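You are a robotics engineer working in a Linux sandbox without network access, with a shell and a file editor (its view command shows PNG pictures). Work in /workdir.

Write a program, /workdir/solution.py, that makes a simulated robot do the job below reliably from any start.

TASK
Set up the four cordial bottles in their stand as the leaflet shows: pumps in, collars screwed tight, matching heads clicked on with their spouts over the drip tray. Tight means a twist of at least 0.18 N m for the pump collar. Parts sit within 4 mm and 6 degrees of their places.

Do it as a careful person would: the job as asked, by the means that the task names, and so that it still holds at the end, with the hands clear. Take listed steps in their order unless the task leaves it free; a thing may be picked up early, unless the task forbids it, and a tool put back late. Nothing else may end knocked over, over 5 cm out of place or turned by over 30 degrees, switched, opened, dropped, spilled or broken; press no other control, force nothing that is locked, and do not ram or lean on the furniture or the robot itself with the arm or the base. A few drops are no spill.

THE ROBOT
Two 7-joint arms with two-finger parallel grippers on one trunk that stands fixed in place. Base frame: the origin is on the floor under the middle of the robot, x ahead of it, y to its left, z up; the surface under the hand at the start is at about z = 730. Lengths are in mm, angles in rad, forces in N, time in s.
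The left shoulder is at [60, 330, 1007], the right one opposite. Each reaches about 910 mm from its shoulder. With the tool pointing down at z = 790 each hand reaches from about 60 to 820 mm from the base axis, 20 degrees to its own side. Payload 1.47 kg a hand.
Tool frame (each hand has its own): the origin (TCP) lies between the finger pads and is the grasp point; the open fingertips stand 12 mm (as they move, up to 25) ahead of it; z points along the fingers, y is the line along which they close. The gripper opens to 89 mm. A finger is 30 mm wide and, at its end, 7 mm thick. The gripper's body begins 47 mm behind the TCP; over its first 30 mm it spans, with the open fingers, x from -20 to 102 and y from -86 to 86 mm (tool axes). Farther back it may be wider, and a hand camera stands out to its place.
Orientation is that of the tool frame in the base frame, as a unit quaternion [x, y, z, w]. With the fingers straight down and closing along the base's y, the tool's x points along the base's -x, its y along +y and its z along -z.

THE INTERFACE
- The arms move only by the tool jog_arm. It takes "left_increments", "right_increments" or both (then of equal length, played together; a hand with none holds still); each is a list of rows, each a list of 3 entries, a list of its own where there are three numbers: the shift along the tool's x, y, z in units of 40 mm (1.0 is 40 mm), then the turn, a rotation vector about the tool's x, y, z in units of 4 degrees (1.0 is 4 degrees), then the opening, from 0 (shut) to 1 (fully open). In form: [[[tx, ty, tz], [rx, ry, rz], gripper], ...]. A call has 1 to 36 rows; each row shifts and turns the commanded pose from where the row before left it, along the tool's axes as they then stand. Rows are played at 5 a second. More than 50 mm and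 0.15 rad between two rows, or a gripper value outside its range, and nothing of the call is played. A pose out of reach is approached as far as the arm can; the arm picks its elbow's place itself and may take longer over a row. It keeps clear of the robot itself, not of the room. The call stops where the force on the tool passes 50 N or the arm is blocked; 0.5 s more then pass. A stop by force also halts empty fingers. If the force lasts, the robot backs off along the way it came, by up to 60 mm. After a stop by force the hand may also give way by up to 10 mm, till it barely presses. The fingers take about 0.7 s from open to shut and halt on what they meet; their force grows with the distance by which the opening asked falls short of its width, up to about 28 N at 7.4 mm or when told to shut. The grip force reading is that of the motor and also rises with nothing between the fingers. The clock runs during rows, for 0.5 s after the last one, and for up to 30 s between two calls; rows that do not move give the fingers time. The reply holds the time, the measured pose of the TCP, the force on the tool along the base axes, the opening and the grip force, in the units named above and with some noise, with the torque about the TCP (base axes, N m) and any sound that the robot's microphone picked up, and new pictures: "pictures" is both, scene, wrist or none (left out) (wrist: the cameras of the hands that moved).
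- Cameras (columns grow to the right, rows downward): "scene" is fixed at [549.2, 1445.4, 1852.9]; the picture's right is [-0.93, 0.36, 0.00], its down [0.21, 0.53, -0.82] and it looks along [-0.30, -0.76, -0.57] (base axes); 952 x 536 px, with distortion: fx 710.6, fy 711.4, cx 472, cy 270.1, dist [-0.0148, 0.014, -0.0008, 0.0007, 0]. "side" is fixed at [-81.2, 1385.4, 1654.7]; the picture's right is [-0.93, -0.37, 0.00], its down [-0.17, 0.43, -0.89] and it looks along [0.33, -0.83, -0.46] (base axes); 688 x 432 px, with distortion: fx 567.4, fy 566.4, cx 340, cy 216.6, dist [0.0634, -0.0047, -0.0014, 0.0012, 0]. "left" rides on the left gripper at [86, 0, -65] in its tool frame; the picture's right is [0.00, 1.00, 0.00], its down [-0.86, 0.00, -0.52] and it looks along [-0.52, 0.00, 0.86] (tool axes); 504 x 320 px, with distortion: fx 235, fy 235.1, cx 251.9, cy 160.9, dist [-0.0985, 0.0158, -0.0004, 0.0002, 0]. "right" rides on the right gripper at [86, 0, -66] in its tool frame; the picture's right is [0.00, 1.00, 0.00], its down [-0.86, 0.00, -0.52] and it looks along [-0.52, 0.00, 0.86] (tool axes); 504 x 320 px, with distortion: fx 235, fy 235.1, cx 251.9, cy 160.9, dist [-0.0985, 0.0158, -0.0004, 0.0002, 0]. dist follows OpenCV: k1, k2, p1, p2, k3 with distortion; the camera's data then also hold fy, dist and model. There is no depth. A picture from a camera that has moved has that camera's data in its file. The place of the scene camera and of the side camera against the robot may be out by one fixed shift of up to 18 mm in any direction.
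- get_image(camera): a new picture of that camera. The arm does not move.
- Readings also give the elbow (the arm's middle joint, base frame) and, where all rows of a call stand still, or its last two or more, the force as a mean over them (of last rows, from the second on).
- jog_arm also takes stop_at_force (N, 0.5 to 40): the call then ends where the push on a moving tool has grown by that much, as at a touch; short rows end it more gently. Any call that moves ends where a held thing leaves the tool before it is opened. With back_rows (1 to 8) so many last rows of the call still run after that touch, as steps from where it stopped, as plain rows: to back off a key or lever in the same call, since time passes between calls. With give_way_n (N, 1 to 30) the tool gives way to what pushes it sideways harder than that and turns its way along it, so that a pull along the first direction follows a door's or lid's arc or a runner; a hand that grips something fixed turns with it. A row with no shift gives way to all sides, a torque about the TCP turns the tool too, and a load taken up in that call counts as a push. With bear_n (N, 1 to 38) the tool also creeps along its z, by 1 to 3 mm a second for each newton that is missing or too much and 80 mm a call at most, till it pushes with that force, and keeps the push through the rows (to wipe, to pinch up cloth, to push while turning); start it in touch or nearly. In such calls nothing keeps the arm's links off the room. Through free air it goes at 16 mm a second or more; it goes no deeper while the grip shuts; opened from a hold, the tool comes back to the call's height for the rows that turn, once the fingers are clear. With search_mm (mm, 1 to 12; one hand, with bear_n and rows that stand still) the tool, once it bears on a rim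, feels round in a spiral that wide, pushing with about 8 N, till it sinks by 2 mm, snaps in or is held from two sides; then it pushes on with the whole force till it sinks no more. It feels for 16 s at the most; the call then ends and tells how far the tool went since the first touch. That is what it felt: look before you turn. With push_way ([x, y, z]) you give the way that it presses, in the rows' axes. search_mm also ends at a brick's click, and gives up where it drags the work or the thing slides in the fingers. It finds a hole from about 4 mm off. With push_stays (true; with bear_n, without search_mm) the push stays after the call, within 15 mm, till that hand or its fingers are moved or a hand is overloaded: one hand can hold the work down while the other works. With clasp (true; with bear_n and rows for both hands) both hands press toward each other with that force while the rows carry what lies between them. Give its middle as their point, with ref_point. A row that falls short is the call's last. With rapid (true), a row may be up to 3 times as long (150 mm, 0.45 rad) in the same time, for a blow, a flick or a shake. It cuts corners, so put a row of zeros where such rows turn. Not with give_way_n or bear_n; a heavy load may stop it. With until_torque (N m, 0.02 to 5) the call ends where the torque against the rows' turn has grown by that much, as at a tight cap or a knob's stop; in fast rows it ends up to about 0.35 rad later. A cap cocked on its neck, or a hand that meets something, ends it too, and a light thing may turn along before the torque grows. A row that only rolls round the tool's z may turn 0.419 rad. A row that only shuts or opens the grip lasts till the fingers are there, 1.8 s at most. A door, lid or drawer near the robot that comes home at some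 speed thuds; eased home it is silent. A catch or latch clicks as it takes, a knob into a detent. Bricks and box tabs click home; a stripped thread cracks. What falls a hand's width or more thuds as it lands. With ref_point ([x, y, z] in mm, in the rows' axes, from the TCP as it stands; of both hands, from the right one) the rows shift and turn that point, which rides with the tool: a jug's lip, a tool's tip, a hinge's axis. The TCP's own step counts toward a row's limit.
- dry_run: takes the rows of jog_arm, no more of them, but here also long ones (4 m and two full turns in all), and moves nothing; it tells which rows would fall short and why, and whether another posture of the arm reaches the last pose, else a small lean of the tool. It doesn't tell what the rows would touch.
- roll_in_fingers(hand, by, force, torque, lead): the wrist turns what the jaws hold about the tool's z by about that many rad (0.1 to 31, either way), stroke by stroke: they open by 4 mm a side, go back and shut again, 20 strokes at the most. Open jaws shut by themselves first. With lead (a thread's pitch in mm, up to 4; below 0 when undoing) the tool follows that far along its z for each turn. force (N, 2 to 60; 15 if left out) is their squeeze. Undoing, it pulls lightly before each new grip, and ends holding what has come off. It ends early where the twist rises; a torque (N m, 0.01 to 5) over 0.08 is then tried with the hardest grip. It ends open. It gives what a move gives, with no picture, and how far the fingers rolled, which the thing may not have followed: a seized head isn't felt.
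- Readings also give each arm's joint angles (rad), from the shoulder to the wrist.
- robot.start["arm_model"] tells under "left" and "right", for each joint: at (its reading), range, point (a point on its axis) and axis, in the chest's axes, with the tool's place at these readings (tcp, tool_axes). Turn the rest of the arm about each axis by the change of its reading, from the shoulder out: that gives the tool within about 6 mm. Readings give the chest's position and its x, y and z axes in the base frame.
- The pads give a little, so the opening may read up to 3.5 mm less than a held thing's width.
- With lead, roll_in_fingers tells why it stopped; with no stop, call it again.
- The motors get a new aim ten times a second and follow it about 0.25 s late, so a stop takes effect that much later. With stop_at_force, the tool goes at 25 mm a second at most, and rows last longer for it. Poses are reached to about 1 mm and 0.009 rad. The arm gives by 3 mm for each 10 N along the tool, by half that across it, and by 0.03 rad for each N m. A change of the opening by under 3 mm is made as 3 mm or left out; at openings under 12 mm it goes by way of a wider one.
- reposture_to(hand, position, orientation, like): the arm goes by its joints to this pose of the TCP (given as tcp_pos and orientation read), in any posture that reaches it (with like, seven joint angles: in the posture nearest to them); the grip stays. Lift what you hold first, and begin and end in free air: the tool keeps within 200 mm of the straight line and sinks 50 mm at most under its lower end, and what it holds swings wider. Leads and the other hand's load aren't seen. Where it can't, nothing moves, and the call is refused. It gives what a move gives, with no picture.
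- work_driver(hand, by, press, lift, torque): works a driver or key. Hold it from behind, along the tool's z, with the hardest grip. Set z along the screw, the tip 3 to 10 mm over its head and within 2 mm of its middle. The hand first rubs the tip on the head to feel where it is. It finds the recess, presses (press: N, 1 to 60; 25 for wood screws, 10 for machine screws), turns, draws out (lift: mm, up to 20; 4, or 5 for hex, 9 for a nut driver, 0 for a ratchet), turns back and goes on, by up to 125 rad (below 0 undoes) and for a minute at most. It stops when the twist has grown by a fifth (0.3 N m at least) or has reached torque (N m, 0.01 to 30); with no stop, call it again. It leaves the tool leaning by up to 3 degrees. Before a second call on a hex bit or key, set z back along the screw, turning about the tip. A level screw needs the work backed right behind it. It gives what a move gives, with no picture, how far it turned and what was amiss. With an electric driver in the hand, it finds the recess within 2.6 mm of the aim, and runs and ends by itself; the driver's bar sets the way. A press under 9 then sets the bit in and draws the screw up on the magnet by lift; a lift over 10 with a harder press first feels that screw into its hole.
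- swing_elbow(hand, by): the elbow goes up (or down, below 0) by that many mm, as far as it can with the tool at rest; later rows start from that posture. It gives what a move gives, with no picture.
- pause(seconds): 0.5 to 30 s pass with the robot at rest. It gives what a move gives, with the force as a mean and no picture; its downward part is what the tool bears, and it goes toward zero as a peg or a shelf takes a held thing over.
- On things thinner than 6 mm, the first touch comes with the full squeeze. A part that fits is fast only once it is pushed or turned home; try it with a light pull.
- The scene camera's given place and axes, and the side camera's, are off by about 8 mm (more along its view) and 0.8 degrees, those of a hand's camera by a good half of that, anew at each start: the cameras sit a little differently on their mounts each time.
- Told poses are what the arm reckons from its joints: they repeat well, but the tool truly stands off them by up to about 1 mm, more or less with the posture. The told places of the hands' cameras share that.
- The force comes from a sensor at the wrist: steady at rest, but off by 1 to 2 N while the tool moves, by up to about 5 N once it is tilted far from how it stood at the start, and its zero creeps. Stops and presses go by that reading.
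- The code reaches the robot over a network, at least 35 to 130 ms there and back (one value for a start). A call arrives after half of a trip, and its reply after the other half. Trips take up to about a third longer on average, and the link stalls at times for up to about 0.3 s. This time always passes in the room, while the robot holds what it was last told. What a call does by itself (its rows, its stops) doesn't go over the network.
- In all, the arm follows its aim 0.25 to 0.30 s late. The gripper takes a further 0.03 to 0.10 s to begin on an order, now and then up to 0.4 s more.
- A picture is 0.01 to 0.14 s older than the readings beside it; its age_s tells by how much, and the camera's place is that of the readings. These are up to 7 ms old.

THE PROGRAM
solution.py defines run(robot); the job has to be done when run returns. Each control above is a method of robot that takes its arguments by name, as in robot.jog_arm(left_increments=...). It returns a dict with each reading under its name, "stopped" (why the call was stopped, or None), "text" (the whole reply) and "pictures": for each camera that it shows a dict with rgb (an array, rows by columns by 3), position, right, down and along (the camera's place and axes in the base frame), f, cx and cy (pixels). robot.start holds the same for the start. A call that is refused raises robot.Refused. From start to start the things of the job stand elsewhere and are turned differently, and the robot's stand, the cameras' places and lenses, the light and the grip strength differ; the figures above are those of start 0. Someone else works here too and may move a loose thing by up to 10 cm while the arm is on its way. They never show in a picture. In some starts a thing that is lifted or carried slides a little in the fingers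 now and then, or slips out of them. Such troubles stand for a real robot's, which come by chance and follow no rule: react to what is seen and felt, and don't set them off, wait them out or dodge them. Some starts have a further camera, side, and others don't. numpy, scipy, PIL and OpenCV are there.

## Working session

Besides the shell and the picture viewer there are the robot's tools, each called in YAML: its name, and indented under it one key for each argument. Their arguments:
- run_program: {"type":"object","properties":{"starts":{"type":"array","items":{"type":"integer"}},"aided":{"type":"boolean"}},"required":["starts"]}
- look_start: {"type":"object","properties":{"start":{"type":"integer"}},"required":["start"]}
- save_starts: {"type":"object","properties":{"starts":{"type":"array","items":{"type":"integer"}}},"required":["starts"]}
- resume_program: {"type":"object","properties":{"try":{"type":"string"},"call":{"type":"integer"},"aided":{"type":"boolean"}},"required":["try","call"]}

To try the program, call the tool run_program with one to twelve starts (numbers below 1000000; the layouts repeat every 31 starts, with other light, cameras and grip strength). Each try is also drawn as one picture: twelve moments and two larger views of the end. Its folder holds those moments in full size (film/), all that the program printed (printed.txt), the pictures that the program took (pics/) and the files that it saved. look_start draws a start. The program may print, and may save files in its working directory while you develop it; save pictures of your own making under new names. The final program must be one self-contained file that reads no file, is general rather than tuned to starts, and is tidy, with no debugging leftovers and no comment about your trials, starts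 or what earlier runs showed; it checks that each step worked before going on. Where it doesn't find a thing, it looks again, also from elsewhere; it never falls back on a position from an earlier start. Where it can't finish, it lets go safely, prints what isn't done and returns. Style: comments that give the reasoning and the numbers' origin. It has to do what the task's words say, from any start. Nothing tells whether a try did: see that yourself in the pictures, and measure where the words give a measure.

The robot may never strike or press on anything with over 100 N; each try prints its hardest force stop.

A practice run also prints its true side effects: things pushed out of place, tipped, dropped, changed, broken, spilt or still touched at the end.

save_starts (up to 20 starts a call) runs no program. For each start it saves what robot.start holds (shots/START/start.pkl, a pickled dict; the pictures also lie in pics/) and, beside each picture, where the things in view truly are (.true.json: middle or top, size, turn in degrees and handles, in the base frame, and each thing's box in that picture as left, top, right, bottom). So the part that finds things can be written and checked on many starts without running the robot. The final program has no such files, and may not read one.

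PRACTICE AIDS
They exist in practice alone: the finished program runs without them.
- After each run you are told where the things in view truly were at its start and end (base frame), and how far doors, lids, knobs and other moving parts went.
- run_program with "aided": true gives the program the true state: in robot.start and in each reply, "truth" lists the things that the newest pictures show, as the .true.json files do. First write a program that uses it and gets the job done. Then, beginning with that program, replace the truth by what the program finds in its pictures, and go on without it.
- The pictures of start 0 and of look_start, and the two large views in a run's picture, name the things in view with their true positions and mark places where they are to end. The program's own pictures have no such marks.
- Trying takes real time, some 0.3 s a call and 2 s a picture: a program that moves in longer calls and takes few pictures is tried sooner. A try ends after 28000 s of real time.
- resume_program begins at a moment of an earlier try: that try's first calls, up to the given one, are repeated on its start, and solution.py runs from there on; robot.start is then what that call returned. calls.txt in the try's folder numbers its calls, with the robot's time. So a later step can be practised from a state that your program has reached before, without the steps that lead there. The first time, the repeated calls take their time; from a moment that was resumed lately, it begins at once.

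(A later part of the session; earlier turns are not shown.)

```bash
cd /workdir && cat src/p4_hands.py
```

```text
# ---------------------------------------------------------------- grasping

# The tool's pose in the part's frame; `frame` has y across the pads and z along the part.
Grasp = collections.namedtuple("Grasp", "cost width pose frame by_foot")
# The tool's pose on a part, and the direction that it comes from and leaves in.
Stance = collections.namedtuple("Stance", "cost arm grasp tool way", defaults=[None] * 4)
NO_STANCE = Stance(np.inf)

# Bands that the pads can take: frame, width, lower and upper end, turns of the hand.
# Parts that lie the wrong way up are taken by the foot, which leaves their top to the other hand.
FOOT = turn("y", 180)
BANDS = {BOTTLE: [(shift(), 52, 85, 114, [0]), (shift(), 52, 62, 91, [0]), (FOOT, 52, -55, -26, [0]),
                  (FOOT, 64.5, -55, -26, [30, 45, 60]), (FOOT, 59, -55, -26, [15, 75])],    # by its corners
         PUMP: [(shift(), 15, 127, 142, [0]), (FOOT, 16.6, -116, -106, [0]),
                (FOOT, 6.4, -72, -68, [0]), (FOOT, 6.4, -47, -43, [0])],                    # by its tube
         COLLAR: [(shift(), 35.6, 5, 19, [0]), (FOOT, 35.6, -8, 0, [0])],
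         HEAD: [(shift(), 25.6, 11, 25, range(10, 360, 20)), (FOOT, 21.5, -7, 0, range(0, 360, 15))],
         STAND: [(shift(y=POCKET_Y), 16, 40, 56, [90, 270]),        # the wall between two pockets, or an end
                 *((shift(x, POCKET_Y), 79, 30, 56, [0, 180]) for x in (-130, 130))],
         RACK: [(shift(), 30, 112, 130, [0])]}
ALIKE = {BOTTLE: 90, PUMP: 20, COLLAR: 15, HEAD: 360, STAND: 360, RACK: 180}    # turns that change nothing
DEPTH = {BOTTLE: 40, PUMP: 122, COLLAR: 48, HEAD: 11}       # from first overlap to the seat
GAPE = 16           # how much wider than a part the fingers open
HOVER = 65          # how far from a part a hand stops to look
RAKE = 50           # how far a part is drawn out of a corner: half the hand's width
BACK_OFF = collections.defaultdict(lambda: 40, {BOTTLE: 90})    # a bottle's top is up to 80 above the fingertips


def mat_of(rack):
    """The rack's pose, turned so that its mat lies toward -y. The two are one piece;
    the mat is 280 wide and reaches 260 toward the robot."""
    return rack @ turn("z", 180 * (rack[0, 1] < 0))


def cheapest(stances):
    return min(stances, key=lambda stance: stance.cost, default=NO_STANCE)


@functools.lru_cache(None)
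def grasps(shape):
    """Ways to hold a shape, plainest first. The hand may lean about the line that it closes
    along, or stand back; the pads' lowest corner never passes the band's lower end."""
    found = []
    for rank, (origin, width, low, high, spins) in enumerate(BANDS[shape]):
        by_foot, half = origin is FOOT, (high - low) / 2
        leans, backs = (range(-90, 91, 15), [0]) if by_foot else (range(-90, 31, 15), [0, 3, 6])
        for spin, lean, back in itertools.product(spins, leans, backs):
            sine, cosine = np.sin(np.radians(lean)), np.cos(np.radians(lean))
            x = (14.6 - half) * sine        # a pad is 29.2 wide and ends 1.4 short of the tip
            height = low + max(half, half * cosine + (14.6 - abs(x)) * abs(sine))
            frame = origin @ shift(z=height) @ turn("z", spin)
            pose = frame @ tool_at(0, 0, 0, 0, lean) @ shift(-x, 0, 1.4 + half - back - tip_of(width))
            cost = max(lean / 3, -lean / 5) + 1.5 * back + 6 * rank + (shape is HEAD) * (spin % 180 - 90) ** 2 / 150
            in_pockets = shape is STAND and rank == 0       # which its model leaves out
            if in_pockets or hand_shape(round(width + 4)).gap(apply(inv(pose), shape.skin)).min() > 1:
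                found.append(Grasp(cost, width, pose, frame, by_foot))
    return sorted(found, key=lambda grasp: grasp.cost)


@functools.lru_cache(None)
def rakes():
    """Poses of the shut hand, upright or tilted any way, with the edge that leads along x at the origin."""
    poses = []
    for tilt, yaw in itertools.product((0, 20, 40, 60), range(0, 360, 90)):
        for toward in range(0, 360, 45) if tilt else [0]:
            pose = turn("zyz", (-toward, tilt, toward)) @ tool_at(0, 0, 0, yaw)
            x, y, z = apply(pose, hand_shape(0).points).T
            low = z < z.min() + 4
            poses.append(shift(-x[low].max(), -y[low].mean(), -z.min()) @ pose)
    return np.array(poses)


class Hands(Scene):
    """Taking things, and bringing them into a hold that suits the place they go to."""

    def __init__(self, robot):
        super().__init__(robot)
        self.spots = []     # where parts have stood level, so that another can be set there

    def stance(self, arm, grasp, part, pose, rise=HOVER, slanted=False, obstacles=None):
        """The best way to have the hand on a part at that pose, with a straight way of
        `rise` to it: from above or, if it may be `slanted`, along the fingers."""
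        if obstacles is None:
            obstacles = self.known(part)
        tools = [pose @ turn("z", spin) @ grasp.pose for spin in range(0, 360, ALIKE[part.shape])]
        options = [(tool, UP) for tool in tools if tool[2, 2] < 0.1]
        options += [(tool, -tool[:3, 2]) for tool in tools if slanted and -0.99 < tool[2, 2] < 0.1]
        if not options:
            return NO_STANCE
        poses = np.array([[raised(tool, h, way) for h in np.linspace(0, rise, 5)] for tool, way in options])
        joints, reached = arm.solve(poses.reshape(-1, 4, 4))
        joints = joints.reshape(-1, 5, 7)
        usable = np.flatnonzero(reached.reshape(-1, 5).all(1) & (np.ptp(joints[..., 6], axis=1) < 1))
        room, opening = np.full(len(options), 12.0), min(grasp.width + GAPE, OPEN)
        floor = min(part.at(pose).lowest, TABLE + TRAY) if tilt_of(pose) > 60 else MAT     # what it fell on
        for level in range(5):
            if len(usable):
                room[usable] = np.minimum(
                    room[usable], self.clearance(arm, joints[usable, level], opening, obstacles, floor))
                usable = usable[room[usable] > 2.5]
        top = part.at(pose).middle + 0.4 * part.shape.high[2] * max(pose[2, 2], 0) * UP
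        cost = (12 - room) ** 2 / 6 + 0.3 * abs(joints[:, 0, 6]) + 12 * unsteady(joints).max(1) \
            + 10 * self.hidden(top, (poses[:, 3] @ arm.mount)[:, :3, 3], obstacles)
        for tool in part.failed:
            cost += 8 * ramp(norm((poses[:, 0] - tool) @ (40, 0, -40, 1)), 40, 0)
        return cheapest(Stance(cost[i], arm, grasp, *options[i]) for i in usable)

    def placing(self, arm, grasp, part, goal):
        return NO_STANCE if grasp.by_foot else self.stance(arm, grasp, part, goal, DEPTH[part.shape] + 25)

    def plan(self, part, pose, goal=None, detours=True, limit=np.inf):
        """How to take a part at that pose so that it gets to the goal most simply: straight
        there, or else by way of the table or of the other hand."""
        best = Stance(limit)
        seated = pose[2, 3] > MAT + 4 and tilt_of(pose) < 10
        rise = max(HOVER, seated * (DEPTH.get(part.shape, 0) + 15))
        for grasp, arm in itertools.product(grasps(part.shape), self.arms):
            if grasp.cost + 60 * grasp.by_foot >= best.cost:
                continue
            stance = self.stance(arm, grasp, part, pose, rise, not seated)
            cost = grasp.cost + stance.cost
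            if goal is not None and cost < best.cost:
                detour = 60 if grasp.by_foot else 20 if grasp.pose[2, 2] < -0.4 else np.inf
                cost += min(self.placing(arm, grasp, part, goal).cost, detour if detours else np.inf)
            if cost < best.cost:
                best = stance._replace(cost=cost)
        return best if best.arm else NO_STANCE

    def review(self, part, views):
        """Correct a loose part's pose from close views. It may have been moved between them, so
        the newest one that shows its place has to bear it out by itself as well. But glare can hide
        it close up: if a look round has found it again just where it was missed, it is there."""
        if part.base:
            self.refit(part.base, views)
        before, group, others = part.middle, [part] + self.riders(part), self.known(*(arm.load for arm in self.arms))
        newest = [view for view in views if len(outline(part, view, others)[0]) > 40][-1:] or views
        missed = not self.refit(part, views) or norm(part.middle - before) > 8 \
            or agreement(group, newest, others) < agreement(group, views, others) / 2
        if missed and norm(part.missed_at - before) > 5:
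            part.missed_at = before
            raise Mishap(f"the {part.name} is not where it was")

    def take(self, part, stance, review):
        """Close the fingers on a part, looking twice on the way. False if the part
        turns out to lie so differently that the grasp has to be chosen anew."""
        _, arm, grasp, tool, way = stance
        planned, views = part.pose, []
        on_part = inv(planned) @ tool
        part.failed.append(tool)
        arm.grip(grasp.width + GAPE)
        self.travel(arm, raised(tool, HOVER, way))
        for height in (28, 0):
            views.append(self.view(arm))
            review(part, views)
            aim = part.pose @ on_part
            if norm(to_step(inv(tool) @ aim) * (1, 1, 1, 70, 70, 40)) > 8:
                arm.jog(raised(tool, HOVER, way))
                return False
            arm.jog(raised(aim, height, way), stop_at_force=TOUCH)
            if norm((arm.pose - raised(aim, height, way))[:3, 3]) > 3.5:
                arm.jog(raised(tool, HOVER, way))
                raise Mishap(f"the fingers met something on their way to the {part.name}")
        arm.grip(0)
        if abs(arm.width - grasp.width) > 3:
            arm.grip(0)         # the fingers start late now and then
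        if abs(arm.width - grasp.width) > 3:
            arm.grip(max(arm.width, grasp.width) + GAPE)
            arm.jog(raised(aim, HOVER, way))
            raise Mishap(f"the fingers did not close on the {part.name}")
        # The pads have centred and squared the part; in the other ways it is as last seen.
        arm.hold = from_step(to_step(inv(arm.pose) @ aim) * (1, 0, 1, 0, 1, 0)) @ inv(grasp.pose)
        arm.load, arm.grasp, part.base = part, grasp, None
        part.failed.clear()
        return True

    @staticmethod
    def let_go(arm, way=UP):
        """Open and draw back till the fingers are clear of the part."""
        shape, arm.load = arm.load and arm.load.shape, None
        arm.grip(arm.grasp.width + GAPE)
        arm.jog(raised(arm.pose, BACK_OFF[shape], way))

    def slide(self, thing, goal):
        """Draw the stand, or the rack with its mat, a little way along the table."""
        for _ in range(3):
            around = self.known(thing, *self.riders(thing))
            stances = (self.stance(arm, grasp, thing, thing.pose) for grasp in grasps(thing.shape)
                       for arm in self.arms if self.stance(arm, grasp, thing, goal, obstacles=around).arm)
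            stance = cheapest(itertools.islice((stance for stance in stances if stance.arm), 4))
            if stance.arm:
                self.park(self.other_arm(stance.arm))
                if self.take(thing, stance, self.review):
                    stance.arm.load = None      # it is never lifted
                    stance.arm.jog(goal @ inv(thing.pose) @ stance.arm.pose, stop_at_force=20)
                    self.let_go(stance.arm)
                    self.move(thing, goal)
                    self.survey()
                    return

    def ways_out(self, part):
        """Free directions for a part, each with a cost for the room that a hand would lack after the move."""
        others, ways, gone = self.known(part), ring(1, 0), np.linspace(0, RAKE, 8)[:, None]
        paths = apply(part.pose, part.shape.skin) + gone[..., None, None] * ways[:, None]
        gaps = self.gaps(paths, others)
        free = (gaps > min(gaps[0, 0], 0) - 1 - 0.1 * gone).all(0)      # it may glance along a wall
        room = self.gaps(paths[-1, :, ::4, None] + np.outer((25, 60, 100), UP), others, 80.0).mean(1)
        in_mat = apply(inv(mat_of(self.rack.pose) @ shift(0, -120, TABLE - MAT)), paths[-1])
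        shoves_mat = (abs(in_mat) < (140, 140, MAT - TABLE - 1)).all(-1).any(-1)
        cost = 4 * self.peril(paths[-1]) + 2 * ways[:, 0] + (80 - room) / 3 + 20 * shoves_mat
        return [(cost[i], ways[i]) for i in np.argsort(cost) if free[i]]

    def stroke(self, part):
        """The best start for raking a part out, with the whole move as its way. The fingertips
        come down behind the part or, for lack of room, on its far shoulder or on its back."""
        others, floor, best = self.known(part), min(part.lowest, TABLE + TRAY) - 1, NO_STANCE
        # What share of the move is made, and how far the hand is raised and drawn back.
        stages = (0, 0, 0), (0, 25, 0), (0, 25, 40), (0.3, 0, 0), (0.65, 0, 0), (1, 0, 0), (1, 25, 40)
        length = part.shape.high[2]
        axis = apply(part.pose, np.outer(np.linspace(0, length, int(length / 40) + 3)[1:-1], UP))
        for (lack, way), point in itertools.product(self.ways_out(part)[::3], axis):
            top, back = (min(200 - 200 / part.nearness(point + 200 * out, point[None], 0)[0], 30)
                         for out in (UP, -way))
            for (risk, behind, above), arm in itertools.product(
                    ((0, back + 4, -3), (5, 0.6 * back, top / 2), (12, -5, top - 3)), self.arms):
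                # Chance has a say, so that a stroke that did nothing is not simply repeated.
                cost = lack + risk + norm(point - part.middle) / 15 + 12 * (1 + rakes()[:, 2, 2]) \
                    + 2 * abs(rakes()[:, 0, 0]) + np.random.uniform(0, 4)
                start = point - behind * way + max(above, floor + 3 - point[2]) * UP
                tools = shift(*start) @ turn("z", np.degrees(np.arctan2(way[1], way[0]))) @ rakes()
                move, usable = (max(behind, 0) + RAKE) * way, np.flatnonzero(cost < best.cost)
                for share, rise, off in stages:
                    if len(usable):
                        joints, reached = arm.solve(shift(*share * move + rise * UP) @ tools[usable] @ shift(z=-off))
                        usable = usable[reached & (self.clearance(arm, joints, 0, others, floor) > 2.5)]
                best = cheapest([best, *(Stance(cost[i], arm, None, tools[i], move) for i in usable)])
        return best

    def rake(self, part):
        """Draw a part that lies in a corner into the open with the shut fingertips, if that can be done."""
        _, arm, _, tool, move = NO_STANCE if part.base else self.stroke(part)
        if arm:
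            self.park(self.other_arm(arm))
            arm.grip(0)
            self.travel(arm, raised(tool, 25) @ shift(z=-40))
            if not arm.jog(raised(tool, 25), stop_at_force=TOUCH)["stopped"]:
                # In rows of 1 mm, so as not to flick it away. On its back they need a push of some 4 N.
                if arm.play([raised(tool, -z) for z in range(26)], stop_at_force=TOUCH / 2)["stopped"]:
                    arm.jog(raised(arm.pose, -1.5))
                arm.jog(shift(*move) @ arm.pose, stop_at_force=TOUCH + 4)
            arm.jog(raised(arm.pose, 25) @ shift(z=-40), stop_at_force=TOUCH + 4)
            part.pose, part.failed = None, []
            raise Mishap(f"the {part.name} had to be raked out")

    def pick(self, part, goal):
        for _ in range(4):
            stance = self.plan(part, part.pose, goal)
            if not stance.arm:
                break
            arm = stance.arm
            self.park(self.other_arm(arm))
            if self.take(part, stance, self.review):
                part.lay, tool, width = part.pose, arm.pose, arm.width
                seated = part.pose[2, 3] > MAT + 4 and tilt_of(part.pose) < 10
                if abs(part.pose[2, :3]).max() > 0.999 and part.lowest < MAT + 2:
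                    self.spots.append(np.r_[(part.pose @ (0, 0, part.shape.high[2] / 2, 1))[:2], part.lowest])
                if arm.jog(raised(arm.pose, max(HOVER, seated * (DEPTH[part.shape] + 15)), stance.way))["stopped"]:
                    raise Mishap(f"lifting the {part.name} failed")
                if abs(arm.width - width) > 1 and not seated:       # it hangs by an edge: back down with it
                    arm.jog(tool, stop_at_force=TOUCH / 2)
                    self.let_go(arm, stance.way)
                    raise Mishap(f"the {part.name} has slid in the fingers")
                self.view(arm)
                return
        raise Mishap(f"no hand can get at the {part.name}")

    def set_down(self, arm, goal, more=(), keep_free=()):
        """Stand the held part on a free spot, or a pump in the rack, or leave it at one of
        `more` poses, so that it can go to the goal from there."""
        part, best, mat = arm.load, NO_STANCE, mat_of(self.rack.pose)
        if part.shape is PUMP:
            base, rise, poses = self.rack, DEPTH[PUMP] + 25, [self.rack.pose @ shift(x, 0, 8) for x in SLOT_X]
        else:
            spots = [(mat @ (x, y, 0, 1))[:3] for y in (-130, -80, -180) for x in (0, 50, -50, 100, -100)]
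            spots += [spot for spot in self.spots if abs(apply(inv(mat), spot[None])[0, 0]) > 170]
            base, rise, poses = None, HOVER, [shift(*spot) @ turn("z", yaw_of(self.stand.pose) + yaw)
                                              for spot in spots for yaw in range(0, ALIKE[part.shape], 45)]
        around = [*self.known(part, base), *keep_free]
        poses = [pose for pose in poses if self.gaps(apply(pose, part.shape.skin)[None], around) > 20]
        for pose in [*poses, *more]:
            if best.cost > 4:
                stance = self.stance(arm, arm.grasp, part, pose, rise)
                if stance.cost < best.cost:
                    onward = min(self.plan(part, pose, goal, False, min(best.cost - stance.cost, 20)).cost, 50)
                    best = cheapest([best, stance._replace(cost=stance.cost + onward)])
        if not best.arm:
            raise Mishap(f"there is no place to set the {part.name} down")
        self.park(self.other_arm(arm))
        self.travel(arm, raised(best.tool, rise))
        self.view(arm)
        tool = best.tool @ inv(arm.grasp.pose) @ inv(arm.hold)
        arm.jog(raised(tool, rise - 20))
        arm.jog(raised(tool, -8), stop_at_force=TOUCH / 2)
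        if arm.pose[2, 3] > tool[2, 3] + 15:
            arm.jog(raised(tool, rise))
            raise Mishap(f"something is in the way of setting the {part.name} down")
        self.let_go(arm)
        part.pose, part.base = best.tool @ inv(arm.grasp.pose), base

    def hand_over(self, giver, goal):
        """Hold the part out level between the two arms, for the other hand to take its top."""
        part, taker, best, offer = giver.load, self.other_arm(giver), NO_STANCE, None
        toward = turn("x", -90 if giver.side == "right" else 90)
        poses = np.array([shift(x, 0, 1040) @ toward @ turn("z", roll) @ inv(giver.hold)
                          for x in (420, 500) for roll in range(0, 360, 30)])
        joints, reached = giver.solve(poses)
        reached &= giver.solve(poses @ shift(z=-BACK_OFF[part.shape]), 0.3)[1]
        opened = Thing("hand", hand_shape(round(giver.width + GAPE)))
        for tool in poses[reached & (self.room(giver, joints) > 15) & (unsteady(joints) < 1)]:
            obstacles = self.known(part) + [giver.hand().at(tool), opened.at(tool)]
            for grasp in grasps(part.shape):
                if grasp.cost < min(best.cost, 10) and grasp.pose[2, 2] < -0.99:
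                    stance = self.stance(taker, grasp, part, tool @ giver.hold, HOVER, True, obstacles)
                    if grasp.cost + stance.cost < best.cost:
                        best, offer = stance._replace(cost=grasp.cost + stance.cost), tool
        if not best.arm:
            raise Mishap(f"the hands cannot pass the {part.name}")

        def review(part, views):
            others = self.known(part) + [giver.hand()]
            seen = fitted(part, views, shift(*part.middle), [2] * 3 + [0.02] * 3, others)
            dev_fit("offer", part, seen, [agreement(seen, views, others)], views, others)  #DEV
            part.pose = seen.pose

        self.park(taker)
        self.travel(giver, offer)
        self.view(giver)
        if self.take(part, best._replace(way=-best.tool[:3, 2]), review):
            self.let_go(giver, -giver.pose[:3, 2])
            self.park(giver)
            self.view(taker)

    def fetch(self, part, goal):
        """Get a part into a hand that can set it at the goal, and give the stance for that."""
        for _ in range(8):
            arm = self.holder(part)
            if arm is None:
                self.pick(part, goal)
            elif arm.grasp.by_foot:
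                self.hand_over(arm, goal)
            else:
                stance = self.placing(arm, arm.grasp._replace(pose=inv(arm.hold)), part, goal)
                if stance.arm:
                    return stance
                self.set_down(arm, goal)
        raise Mishap(f"the {part.name} could not be got into a good hold")
```

```bash
cd /workdir && cat src/p5_job.py
```

```text
# ---------------------------------------------------------------- the job

HEIGHT = {BOTTLE: 0, PUMP: 20, COLLAR: 128, HEAD: 171.5}    # of each foot, over the bottle's
ENTERED = {BOTTLE: 20, PUMP: 20, COLLAR: 6, HEAD: 8}        # caught on a rim, a part stands higher than that
TURNS, PITCH, THREAD = 4 * np.pi, 3, 6      # a collar's travel: two turns of 3 mm
TIGHT = 0.25        # N m: the 0.18 asked for, with a margin of twice the sensor's noise
SQUARE = 4          # degrees: the 6 allowed, less what the pictures may be off by
ROUNDS = 12         # so many in a row may get no further before the job is given up


class Job(Hands):
    def __init__(self, robot):
        super().__init__(robot)
        self.pockets = {}                                   # colour: x along the stand
        self.orders = [list(COLOURS) for _ in range(4)]     # the colours, as they are taken in each step
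        self.home = {}                                      # where the stand and the rack stood at first
        self.stacks = {colour: [] for colour in COLOURS}    # the parts fitted so far
        self.turned = collections.Counter()                 # rad, for each colour's collar
        self.tight, self.clicked = set(), set()             # colours

    def read_labels(self, views):
        """Each pocket has its cordial's colour on a label above the tray. Where the labels
        show too poorly to say otherwise, the leaflet's order holds."""
        votes = 0.1 * np.eye(4)
        for view, (number, x) in itertools.product(views, enumerate(POCKET_X)):
            points = apply(self.stand.pose, np.array(
                [(x + along, -12, z) for along in range(-24, 25, 6) for z in range(32, 49, 4)]))
            if apply(inv(self.stand.pose), view.eye[None])[0, 1] < -100:
                pixels = view.project(points)[None]
                seen = sample(view.clear, pixels) * ~self.hidden(view.eye, points, self.known(self.stand))
                votes[number] += [np.mean(seen * sample(view.mask(colour), pixels)) for colour in COLOURS]
        log("labels", votes.round(2).tolist())  #DEV
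        order = max(itertools.permutations(range(4)), key=lambda order: votes[range(4), order].sum())
        self.pockets = {COLOURS[colour]: x for colour, x in zip(order, POCKET_X)}

    def seat(self, shape, colour):
        """Where a part belongs: on the axis of the two below it, and square with the stand."""
        pose = self.stand.pose @ shift(self.pockets[colour], POCKET_Y, POCKET_FLOOR)
        below = [part for part in self.stacks[colour] if HEIGHT[part.shape] < HEIGHT[shape]][-2:]
        if below:
            pose[:3, 3] = np.mean([part.pose[:3, 3] - HEIGHT[part.shape] * UP for part in below], 0)
        return raised(pose, HEIGHT[shape] + THREAD * (shape is COLLAR and colour not in self.tight))

    def next_parts(self, colour):
        """The parts that could go into this pocket next."""
        parts = ([self.bottles[colour]], self.pumps, self.collars, [self.heads[colour]], [])
        return [part for part in parts[len(self.stacks[colour])] if part.base is not self.stand]

    def sight(self, colour, views):
        """Correct the poses of the stand and of what is in this pocket from close views. The
        parts start from the middles of their pockets each time, so that no errors add up."""
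        for pocket, stack in self.stacks.items():
            for part in stack:
                part.pose = shift(*(self.seat(BOTTLE, pocket) - part.pose)[:2, 3]) @ part.pose
        self.review(self.stand, views)
        for part in self.stacks[colour][-2:]:
            self.refit(part, views)

    def adopt(self, part, colour, views, close=True):
        """Count a part as fitted if the views show it in its seat."""
        seat, top, others = self.seat(part.shape, colour), (0, 0, part.shape.high[2], 1), self.known(part)
        guesses = [fitted(part.at(pose), views, shift(*(pose @ top)[:3]), (2, 2, 0.3, 0.01, 0.01, 0.05), others)
                   for pose in (seat, part.pose, *spun(part.at(seat), views)) if pose is not None]
        seen = max(guesses, key=lambda guess: matched(guess, views, others) + 0.04 * (guess is guesses[0]))
        dev_fit("confirm", part.at(seat), seen, agreement(seen, views, others), views, others)  #DEV
        if agreement(seen, views, others) < (THERE if close else SEEN) or norm((seen.pose - seat) @ top) > 6:
            return False
        part.pose = shift(*(seen.pose @ top)[:2], seat[2, 3]) @ turn("z", yaw_of(seen.pose))
        part.base = self.stand
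        self.stacks[colour].append(part)
        return True

    def check_places(self, things, views):
        """Also look into the stand: a part may have fallen out of its seat, or into it."""
        super().check_places(things, views)
        for colour in self.pockets:
            for part in self.stacks[colour][-1:]:
                fast = colour in {COLLAR: self.tight, HEAD: self.clicked}.get(part.shape, ())
                if not self.refit(part, views) and not fast:
                    part.pose = part.base = None
                    self.stacks[colour].pop()
            for part in self.next_parts(colour):
                near = part.pose is None or norm((part.pose - self.seat(part.shape, colour))[:3, 3]) < 25
                if near and not self.holder(part) and self.adopt(part, colour, views, close=False):
                    break

    def draw_stand_near(self):
        """Screwing needs an upright hand, which reaches 685 from its shoulder at the collars' height.
        A stand too far off is drawn nearer, but ends within 50 mm and 30 degrees of its first place."""
        shoulders = np.array([arm.pivots[0, :2] for arm in self.arms])
        pockets = np.array([(x, POCKET_Y, 0) for x in POCKET_X])

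        def beyond(pose):
            return norm(apply(pose, pockets)[:, None, :2] - shoulders).min(1).max() - 685

        def free(pose):
            way = np.linspace(apply(self.stand.pose, STAND.skin), apply(pose, STAND.skin), 4)[1:]
            return (self.gaps(way, self.known(self.stand, *self.riders(self.stand))) > (0, 4, 8)).all()

        if beyond(self.stand.pose) > 0:
            options = [(10 * max(beyond(pose) + 8, 0) + far + abs(spin), pose)
                       for far in (20, 30, 40) for spin in range(-20, 21, 10) for way in ring(far, 0)
                       if free(pose := self.home[self.stand] @ shift(*way) @ turn("z", spin))]
            if options:
                self.slide(self.stand, min(options, key=lambda option: option[0])[1])

    def clear_way(self, wanted, seat):
        """For a part that no hand can get at: move a loose part that is in the way, or else the rack
        or the part itself. One of its own kind is left, as that will go to its own seat meanwhile."""
        for part in self.known(self.stand, self.rack, self.leaflet):
            near = norm(part.middle - wanted.middle) < part.radius + wanted.radius + 40
            if near and not part.base and part.shape is not wanted.shape:
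                pose, part.pose = part.pose, None
                stance = self.plan(wanted, wanted.pose, seat)
                part.pose = pose
                if stance.arm and self.plan(part, pose).arm:
                    self.move_aside(part, stance.arm.hand().at(stance.tool))
                    return
        behind_rack = apply(inv(mat_of(self.rack.pose)), wanted.middle[None])[0, 1] > 15
        if not (behind_rack and self.draw_rack_near(wanted)):
            self.rake(wanted)
            if not self.draw_rack_near(wanted):
                raise Mishap(f"no hand can get at the {wanted.name}")

    def move_aside(self, part, *keep_free):
        self.pick(part, None)
        self.set_down(self.holder(part), None, keep_free=keep_free)

    def draw_rack_near(self, wanted):
        """A hand has to lean over the rack to get at a part behind it, which it can't far off.
        The rack's mat is then drawn 38 mm nearer. It ends near the table's edge, so parts
        on the table there are moved first. Tells whether the rack was drawn."""
        home = mat_of(self.home[self.rack])
        goal = shift(*(raised(home, -38, home[:3, 1]) - self.rack.pose)[:2, 3]) @ self.rack.pose
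        if norm((goal - self.rack.pose)[:2, 3]) < 10 or (abs(inv(home) @ wanted.pose)[:2, 3] > (200, 80)).any():
            return False
        for part in self.known(self.stand, self.rack, self.leaflet):
            local = apply(inv(home) @ part.pose, part.shape.skin)
            if part.lowest < MAT - 3 and ((abs(local[:, 0]) < 145) & (local[:, 1] < -230) & (local[:, 2] < 6)).any():
                self.move_aside(part)
        self.slide(self.rack, goal)
        return norm((goal - self.rack.pose)[:2, 3]) < 10

    def install(self, part, colour):
        """Fetch a part, set it into its seat, and see that it stays there."""
        stance = self.fetch(part, self.seat(part.shape, colour))
        arm, stack, depth = stance.arm, self.stacks[colour], DEPTH[part.shape]
        spin = inv(self.seat(part.shape, colour)) @ stance.tool @ arm.hold
        self.clicked.discard(colour)
        self.turned[colour] = 0

        def tool(height):
            return raised(self.seat(part.shape, colour) @ spin @ inv(arm.hold), height)

        def entered():
            return arm.pose[2, 3] < tool(ENTERED[part.shape])[2, 3]

        self.park(self.other_arm(arm))
        mouth = self.seat(part.shape, colour)[:3, 3] + (depth - 20 * (len(stack) > 1)) * UP
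        for attempt in range(3):
            # The part hides its seat at the last, so the first look is from the side.
            views = [self.look_at(arm, mouth, stance.tool, [self.stand] + stack, attempt > 0)]
            self.sight(colour, views)
            self.travel(arm, tool(depth + 25))
            for _ in range(3):
                arm.jog(tool(depth + 14), stop_at_force=TOUCH)
                views.append(self.view(arm))
                self.sight(colour, views)
                if norm((arm.pose - tool(depth + 14))[:3, 3]) < 3:
                    break
            else:
                continue        # it has not come to rest over its seat
            arm.jog(tool(depth + 4), stop_at_force=TOUCH)
            weight = arm.read("force")
            arm.jog(tool(-6), stop_at_force=TOUCH)
            log("  down: left %.1f" % (arm.pose - tool(0))[2, 3], "lateral", (arm.pose - tool(0))[:2, 3].round(1))  #DEV
            if part.shape is HEAD:
                if self.click(arm, tool(0), weight, entered()):
                    self.clicked.add(colour)
                    break
                self.view(arm)      # the head may have slid up in the fingers
            elif not entered():
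                arm.jog(tool(-6), stop_at_force=TOUCH)      # it may only have rubbed
                if attempt and not entered():
                    arm.jog(arm.pose, bear_n=8, search_mm=5, push_way=(-arm.pose[2, :3]).tolist())
            # Seats are met within 3 mm of their height. A part that meets none is looked at once more.
            unseated = part.shape is not HEAD and arm.pose[2, 3] < tool(-4)[2, 3]
            if entered() and (attempt or not unseated):
                break
            arm.jog(raised(arm.pose, (tool(depth + 25) - arm.pose)[2, 3]))
        else:
            self.set_down(arm, self.seat(part.shape, colour))       # for a fresh hold
            raise Mishap(f"the {part.name} does not go into its seat")
        self.ease_off(arm, weight)
        self.let_go(arm)
        if not self.adopt(part, colour, [self.view(arm)]):
            raise Mishap(f"the {part.name} did not stay in its seat")

    def click(self, arm, seated, weight, on_stem):
        """Press a head down its stem till it snaps, which takes up to some 35 N; the first
        4 mm go with under half of that. The arm bends aside by 0.1 mm for each N, so each
        step also steers it back over the stem."""
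        first = arm.pose[2, 3]
        for _ in range(40):
            reply = arm.jog(shift(*0.6 * (seated - arm.pose)[:2, 3], -1.5) @ arm.pose)
            snapped = "snap" in reply["text"] or "click" in reply["text"]
            push, height = norm(arm.read("force") - weight), arm.pose[2, 3]
            on_stem |= height < first - 1.5
            if snapped or reply["stopped"] or push > (43 if on_stem else 19) or height < seated[2, 3] - 5:
                break
        self.ease_off(arm, weight)
        return snapped

    @staticmethod
    def ease_off(arm, weight):
        """Take the push off before letting go, or the hand would spring down."""
        pressed = arm.pose
        for _ in range(5):
            push = (arm.read("force") - weight)[2]
            if push < 4:
                break
            arm.jog(shift(*(pressed - arm.pose)[:2, 3], min(push / 2.5, 5)) @ arm.pose)

    def stand_over(self, colour, grasps):
        """Bring an open hand 14 mm short of its hold on the top part in a pocket, looking
        twice on the way. Gives the arm and the tool's pose for that hold."""
        part = self.stacks[colour][-1]
        stances = [self.stance(arm, grasp, part, part.pose, 38) for arm in self.arms for grasp in grasps]
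        stance = cheapest(s._replace(cost=s.cost + s.grasp.cost + norm((s.tool - s.arm.pose)[:3, 3]) / 50)
                          for s in stances if s.arm)
        if not stance.arm:
            raise Mishap(f"no hand can stand over the {colour} bottle")
        arm, on_part, views = stance.arm, inv(part.pose) @ stance.tool, []
        self.park(self.other_arm(arm))
        arm.grasp = stance.grasp
        arm.grip(stance.grasp.width + GAPE)
        self.travel(arm, raised(stance.tool, 38))
        for height in (26, 14):
            views.append(self.view(arm))
            self.sight(colour, views)
            if arm.jog(raised(part.pose @ on_part, height), stop_at_force=TOUCH)["stopped"]:
                raise Mishap(f"the fingers met something over the {colour} bottle")
        return arm, part.pose @ on_part

    def tighten(self, colour):
        """The collar runs free for two turns and then comes tight within 0.1 rad. At 0.35 N m or
        so the whole stand would turn, so the last of the way is gone slowly and with a push
        that holds the stand down. A collar that binds early is cocked, and is turned back."""
        collar = self.stacks[colour][2]
        arm, tool = self.stand_over(colour, grasps(COLLAR)[:1])
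        sunk = THREAD * min(self.turned[colour] / TURNS, 1)
        if arm.jog(raised(tool, -sunk), stop_at_force=TOUCH)["stopped"]:
            raise Mishap("the fingers met something on their way to a collar")

        def twist(by, pace, torque):
            start = arm.pose
            stopped = arm.jog(start @ from_step([0, 0, PITCH * by / (2 * np.pi), 0, 0, by]), pace,
                              until_torque=torque)["stopped"]
            self.turned[colour] += to_step(inv(start) @ arm.pose)[5]
            return "torque" in (stopped or "")

        if (free := TURNS - 0.8 - self.turned[colour]) > 1:
            self.turned[colour] += arm.call("roll_in_fingers", hand=arm.side, by=free, force=20,
                                            torque=0.07, lead=PITCH)["fingers rolled"]
        for _ in range(8):
            joints = arm.read("joint angles")
            joints[6] = 0       # the wrist turns back to its middle
            arm.jog(arm.pose @ turn("z", yaw_of(inv(arm.pose) @ arm.forward(joints[None])[0][0])))
            arm.grip(0)
            if twist(1.4, 0.04, 0.08):
                if self.turned[colour] < TURNS - 3:
                    arm.call("roll_in_fingers", hand=arm.side, by=-1 - self.turned.pop(colour), force=28, lead=-PITCH)
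                    break
                weight = arm.read("force")
                arm.jog(raised(arm.pose, -3))
                if twist(0.25, 0.01, TIGHT):
                    collar.pose = raised(collar.pose, -THREAD)
                    self.tight.add(colour)
                self.ease_off(arm, weight)
                break
            arm.grip(arm.grasp.width + GAPE)
        self.let_go(arm)
        if colour not in self.tight:
            raise Mishap(f"the {colour} bottle's collar did not come tight")
        self.sight(colour, [self.view(arm)])

    def press_home(self, colour):
        """For a head that slides in the grip before it clicks: press it with the shut fingertips."""
        arm, tool = self.stand_over(colour, grasps(HEAD)[:2])
        seated = shift(*self.seat(HEAD, colour)[:3, 3] - tool[:3, 3]) @ raised(tool, HEAD.high[2] + tip_of(0))
        arm.jog(raised(seated, 18))
        arm.grip(0)
        weight = arm.read("force")
        arm.jog(seated, stop_at_force=TOUCH)
        # A head that stays down on its stem under the full push has clicked unheard.
        if self.click(arm, seated, weight, True) or arm.pose[2, 3] < seated[2, 3] + 4:
            self.clicked.add(colour)
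        arm.jog(raised(seated, 40))
        if colour not in self.clicked:
            raise Mishap(f"the {colour} head does not click")

    def askew(self, colour):
        """By how many degrees a head's spout is off being square to the tray."""
        return wrap(yaw_of(self.heads[colour].pose) - yaw_of(self.stand.pose))

    def aim_spout(self, colour):
        head = self.heads[colour]
        arm, tool = self.stand_over(colour, grasps(HEAD)[:12])
        if arm.jog(tool, stop_at_force=TOUCH)["stopped"]:
            raise Mishap(f"the fingers met something on their way to the {head.name}")
        arm.grip(0)
        arm.jog(head.pose @ turn("z", -self.askew(colour)) @ inv(head.pose) @ arm.pose, 0.04, until_torque=0.12)
        head.pose = head.pose @ turn("z", yaw_of(arm.pose @ inv(tool)))
        self.let_go(arm)
        self.sight(colour, [self.view(arm)])
        if abs(self.askew(colour)) > SQUARE:
            raise Mishap(f"the {head.name}'s spout does not stay square to the tray")

    def put(self, colour):
        """Fit the next part; of parts that are all alike, the one in hand or the easiest."""
        parts = self.next_parts(colour)
        loose = [part for part in parts if self.holder(part)] or [part for part in parts if part.pose is not None]
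        if not loose:
            raise Mishap(f"no {parts[0].name} is to be seen")
        best, cost = loose[0], np.inf
        for arm in self.arms:
            if arm.load not in (None, best):
                self.set_down(arm, None, [arm.load.lay])
        if not self.holder(best):
            for part in loose:
                plan = self.plan(part, part.pose, self.seat(part.shape, colour), limit=cost)
                if plan.arm:
                    best, cost = part, plan.cost
            if cost == np.inf:
                return self.clear_way(best, self.seat(best.shape, colour))
            if len(best.failed) > 2:
                self.rake(best)
        return self.install(best, colour)

    def steps_left(self):
        """What is still to do, in the leaflet's order: the way to do it, the colour, and what is amiss."""
        for level, kind in enumerate(("bottle", "pump", "collar", "head")):
            for colour in self.orders[level]:
                fitted_in = len(self.stacks[colour]) > level
                if not fitted_in:
                    yield self.put, colour, f"the {kind} is not in place"
                if kind == "collar" and colour not in self.tight:
                    yield self.tighten, colour, "the collar is not tight"
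                if kind == "head" and colour not in self.clicked:
                    yield self.press_home, colour, "the head is not clicked on"
                if kind == "head" and fitted_in and abs(self.askew(colour)) > SQUARE:
                    yield self.aim_spout, colour, "the spout is askew"

    def look_round(self):
        for arm in self.arms:
            if not arm.load and arm.opening == 0 and arm.width > EMPTY:     # stopped with a hand on the work
                self.let_go(arm)
        views = self.survey()
        if self.stand.pose is None or self.rack.pose is None:
            raise Mishap("the stand or the pump rack is not to be seen")
        self.home.setdefault(self.stand, self.stand.pose)
        if self.rack not in self.home or norm((self.rack.pose - self.home[self.rack])[:2, 3]) > 48:
            self.home[self.rack] = self.rack.pose       # further off than it is ever drawn, someone has moved it
        if not self.pockets:
            self.read_labels(views)
            # The far pockets come first, while the way is open and there is most choice.
            # The bottles come from the left, the other parts from the right.
            for order, arm in zip(self.orders, self.arms + 2 * self.arms[1:]):
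                order.sort(key=lambda colour: -norm(self.seat(BOTTLE, colour)[:3, 3] - arm.pivots[0]))
        if any(self.steps_left()) and not any(arm.load for arm in self.arms):
            self.draw_stand_near()

    def work(self):
        """Each round begins with a look at everything. The job is done when that shows
        nothing left to do; the hands are then high up and clear."""
        lefts = []
        while len(lefts) <= ROUNDS or min(lefts[-ROUNDS:]) < min(lefts[:-ROUNDS]):
            colour = None
            try:
                self.look_round()
                if not any(self.steps_left()):
                    return
                while any(self.steps_left()):
                    step, colour, _ = next(self.steps_left())
                    step(colour)
            except Mishap as mishap:
                print(f"Looking round again: {mishap}.")
                log("MISHAP", mishap)  #DEV
                if not any(arm.load for arm in self.arms):
                    for order in self.orders:       # the other colours go first, and may clear the way
                        order.sort(key=lambda other: other == colour)
            lefts.append(len(list(self.steps_left())))

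    def leave(self):
        """Set down what is still held, take the hands clear and tell what is not done."""
        for arm in self.arms:
            try:
                if arm.load:
                    self.set_down(arm, None, [arm.load.lay])
                self.park(arm)
            except Mishap as mishap:
                print(f"The {arm.side} hand stays where it is: {mishap}.")
        for _, colour, fault in self.steps_left():
            print(f"Not done at the {colour} bottle: {fault}.")


def run(robot):
    job = Job(robot)
    try:
        job.work()
    finally:
        job.leave()
```

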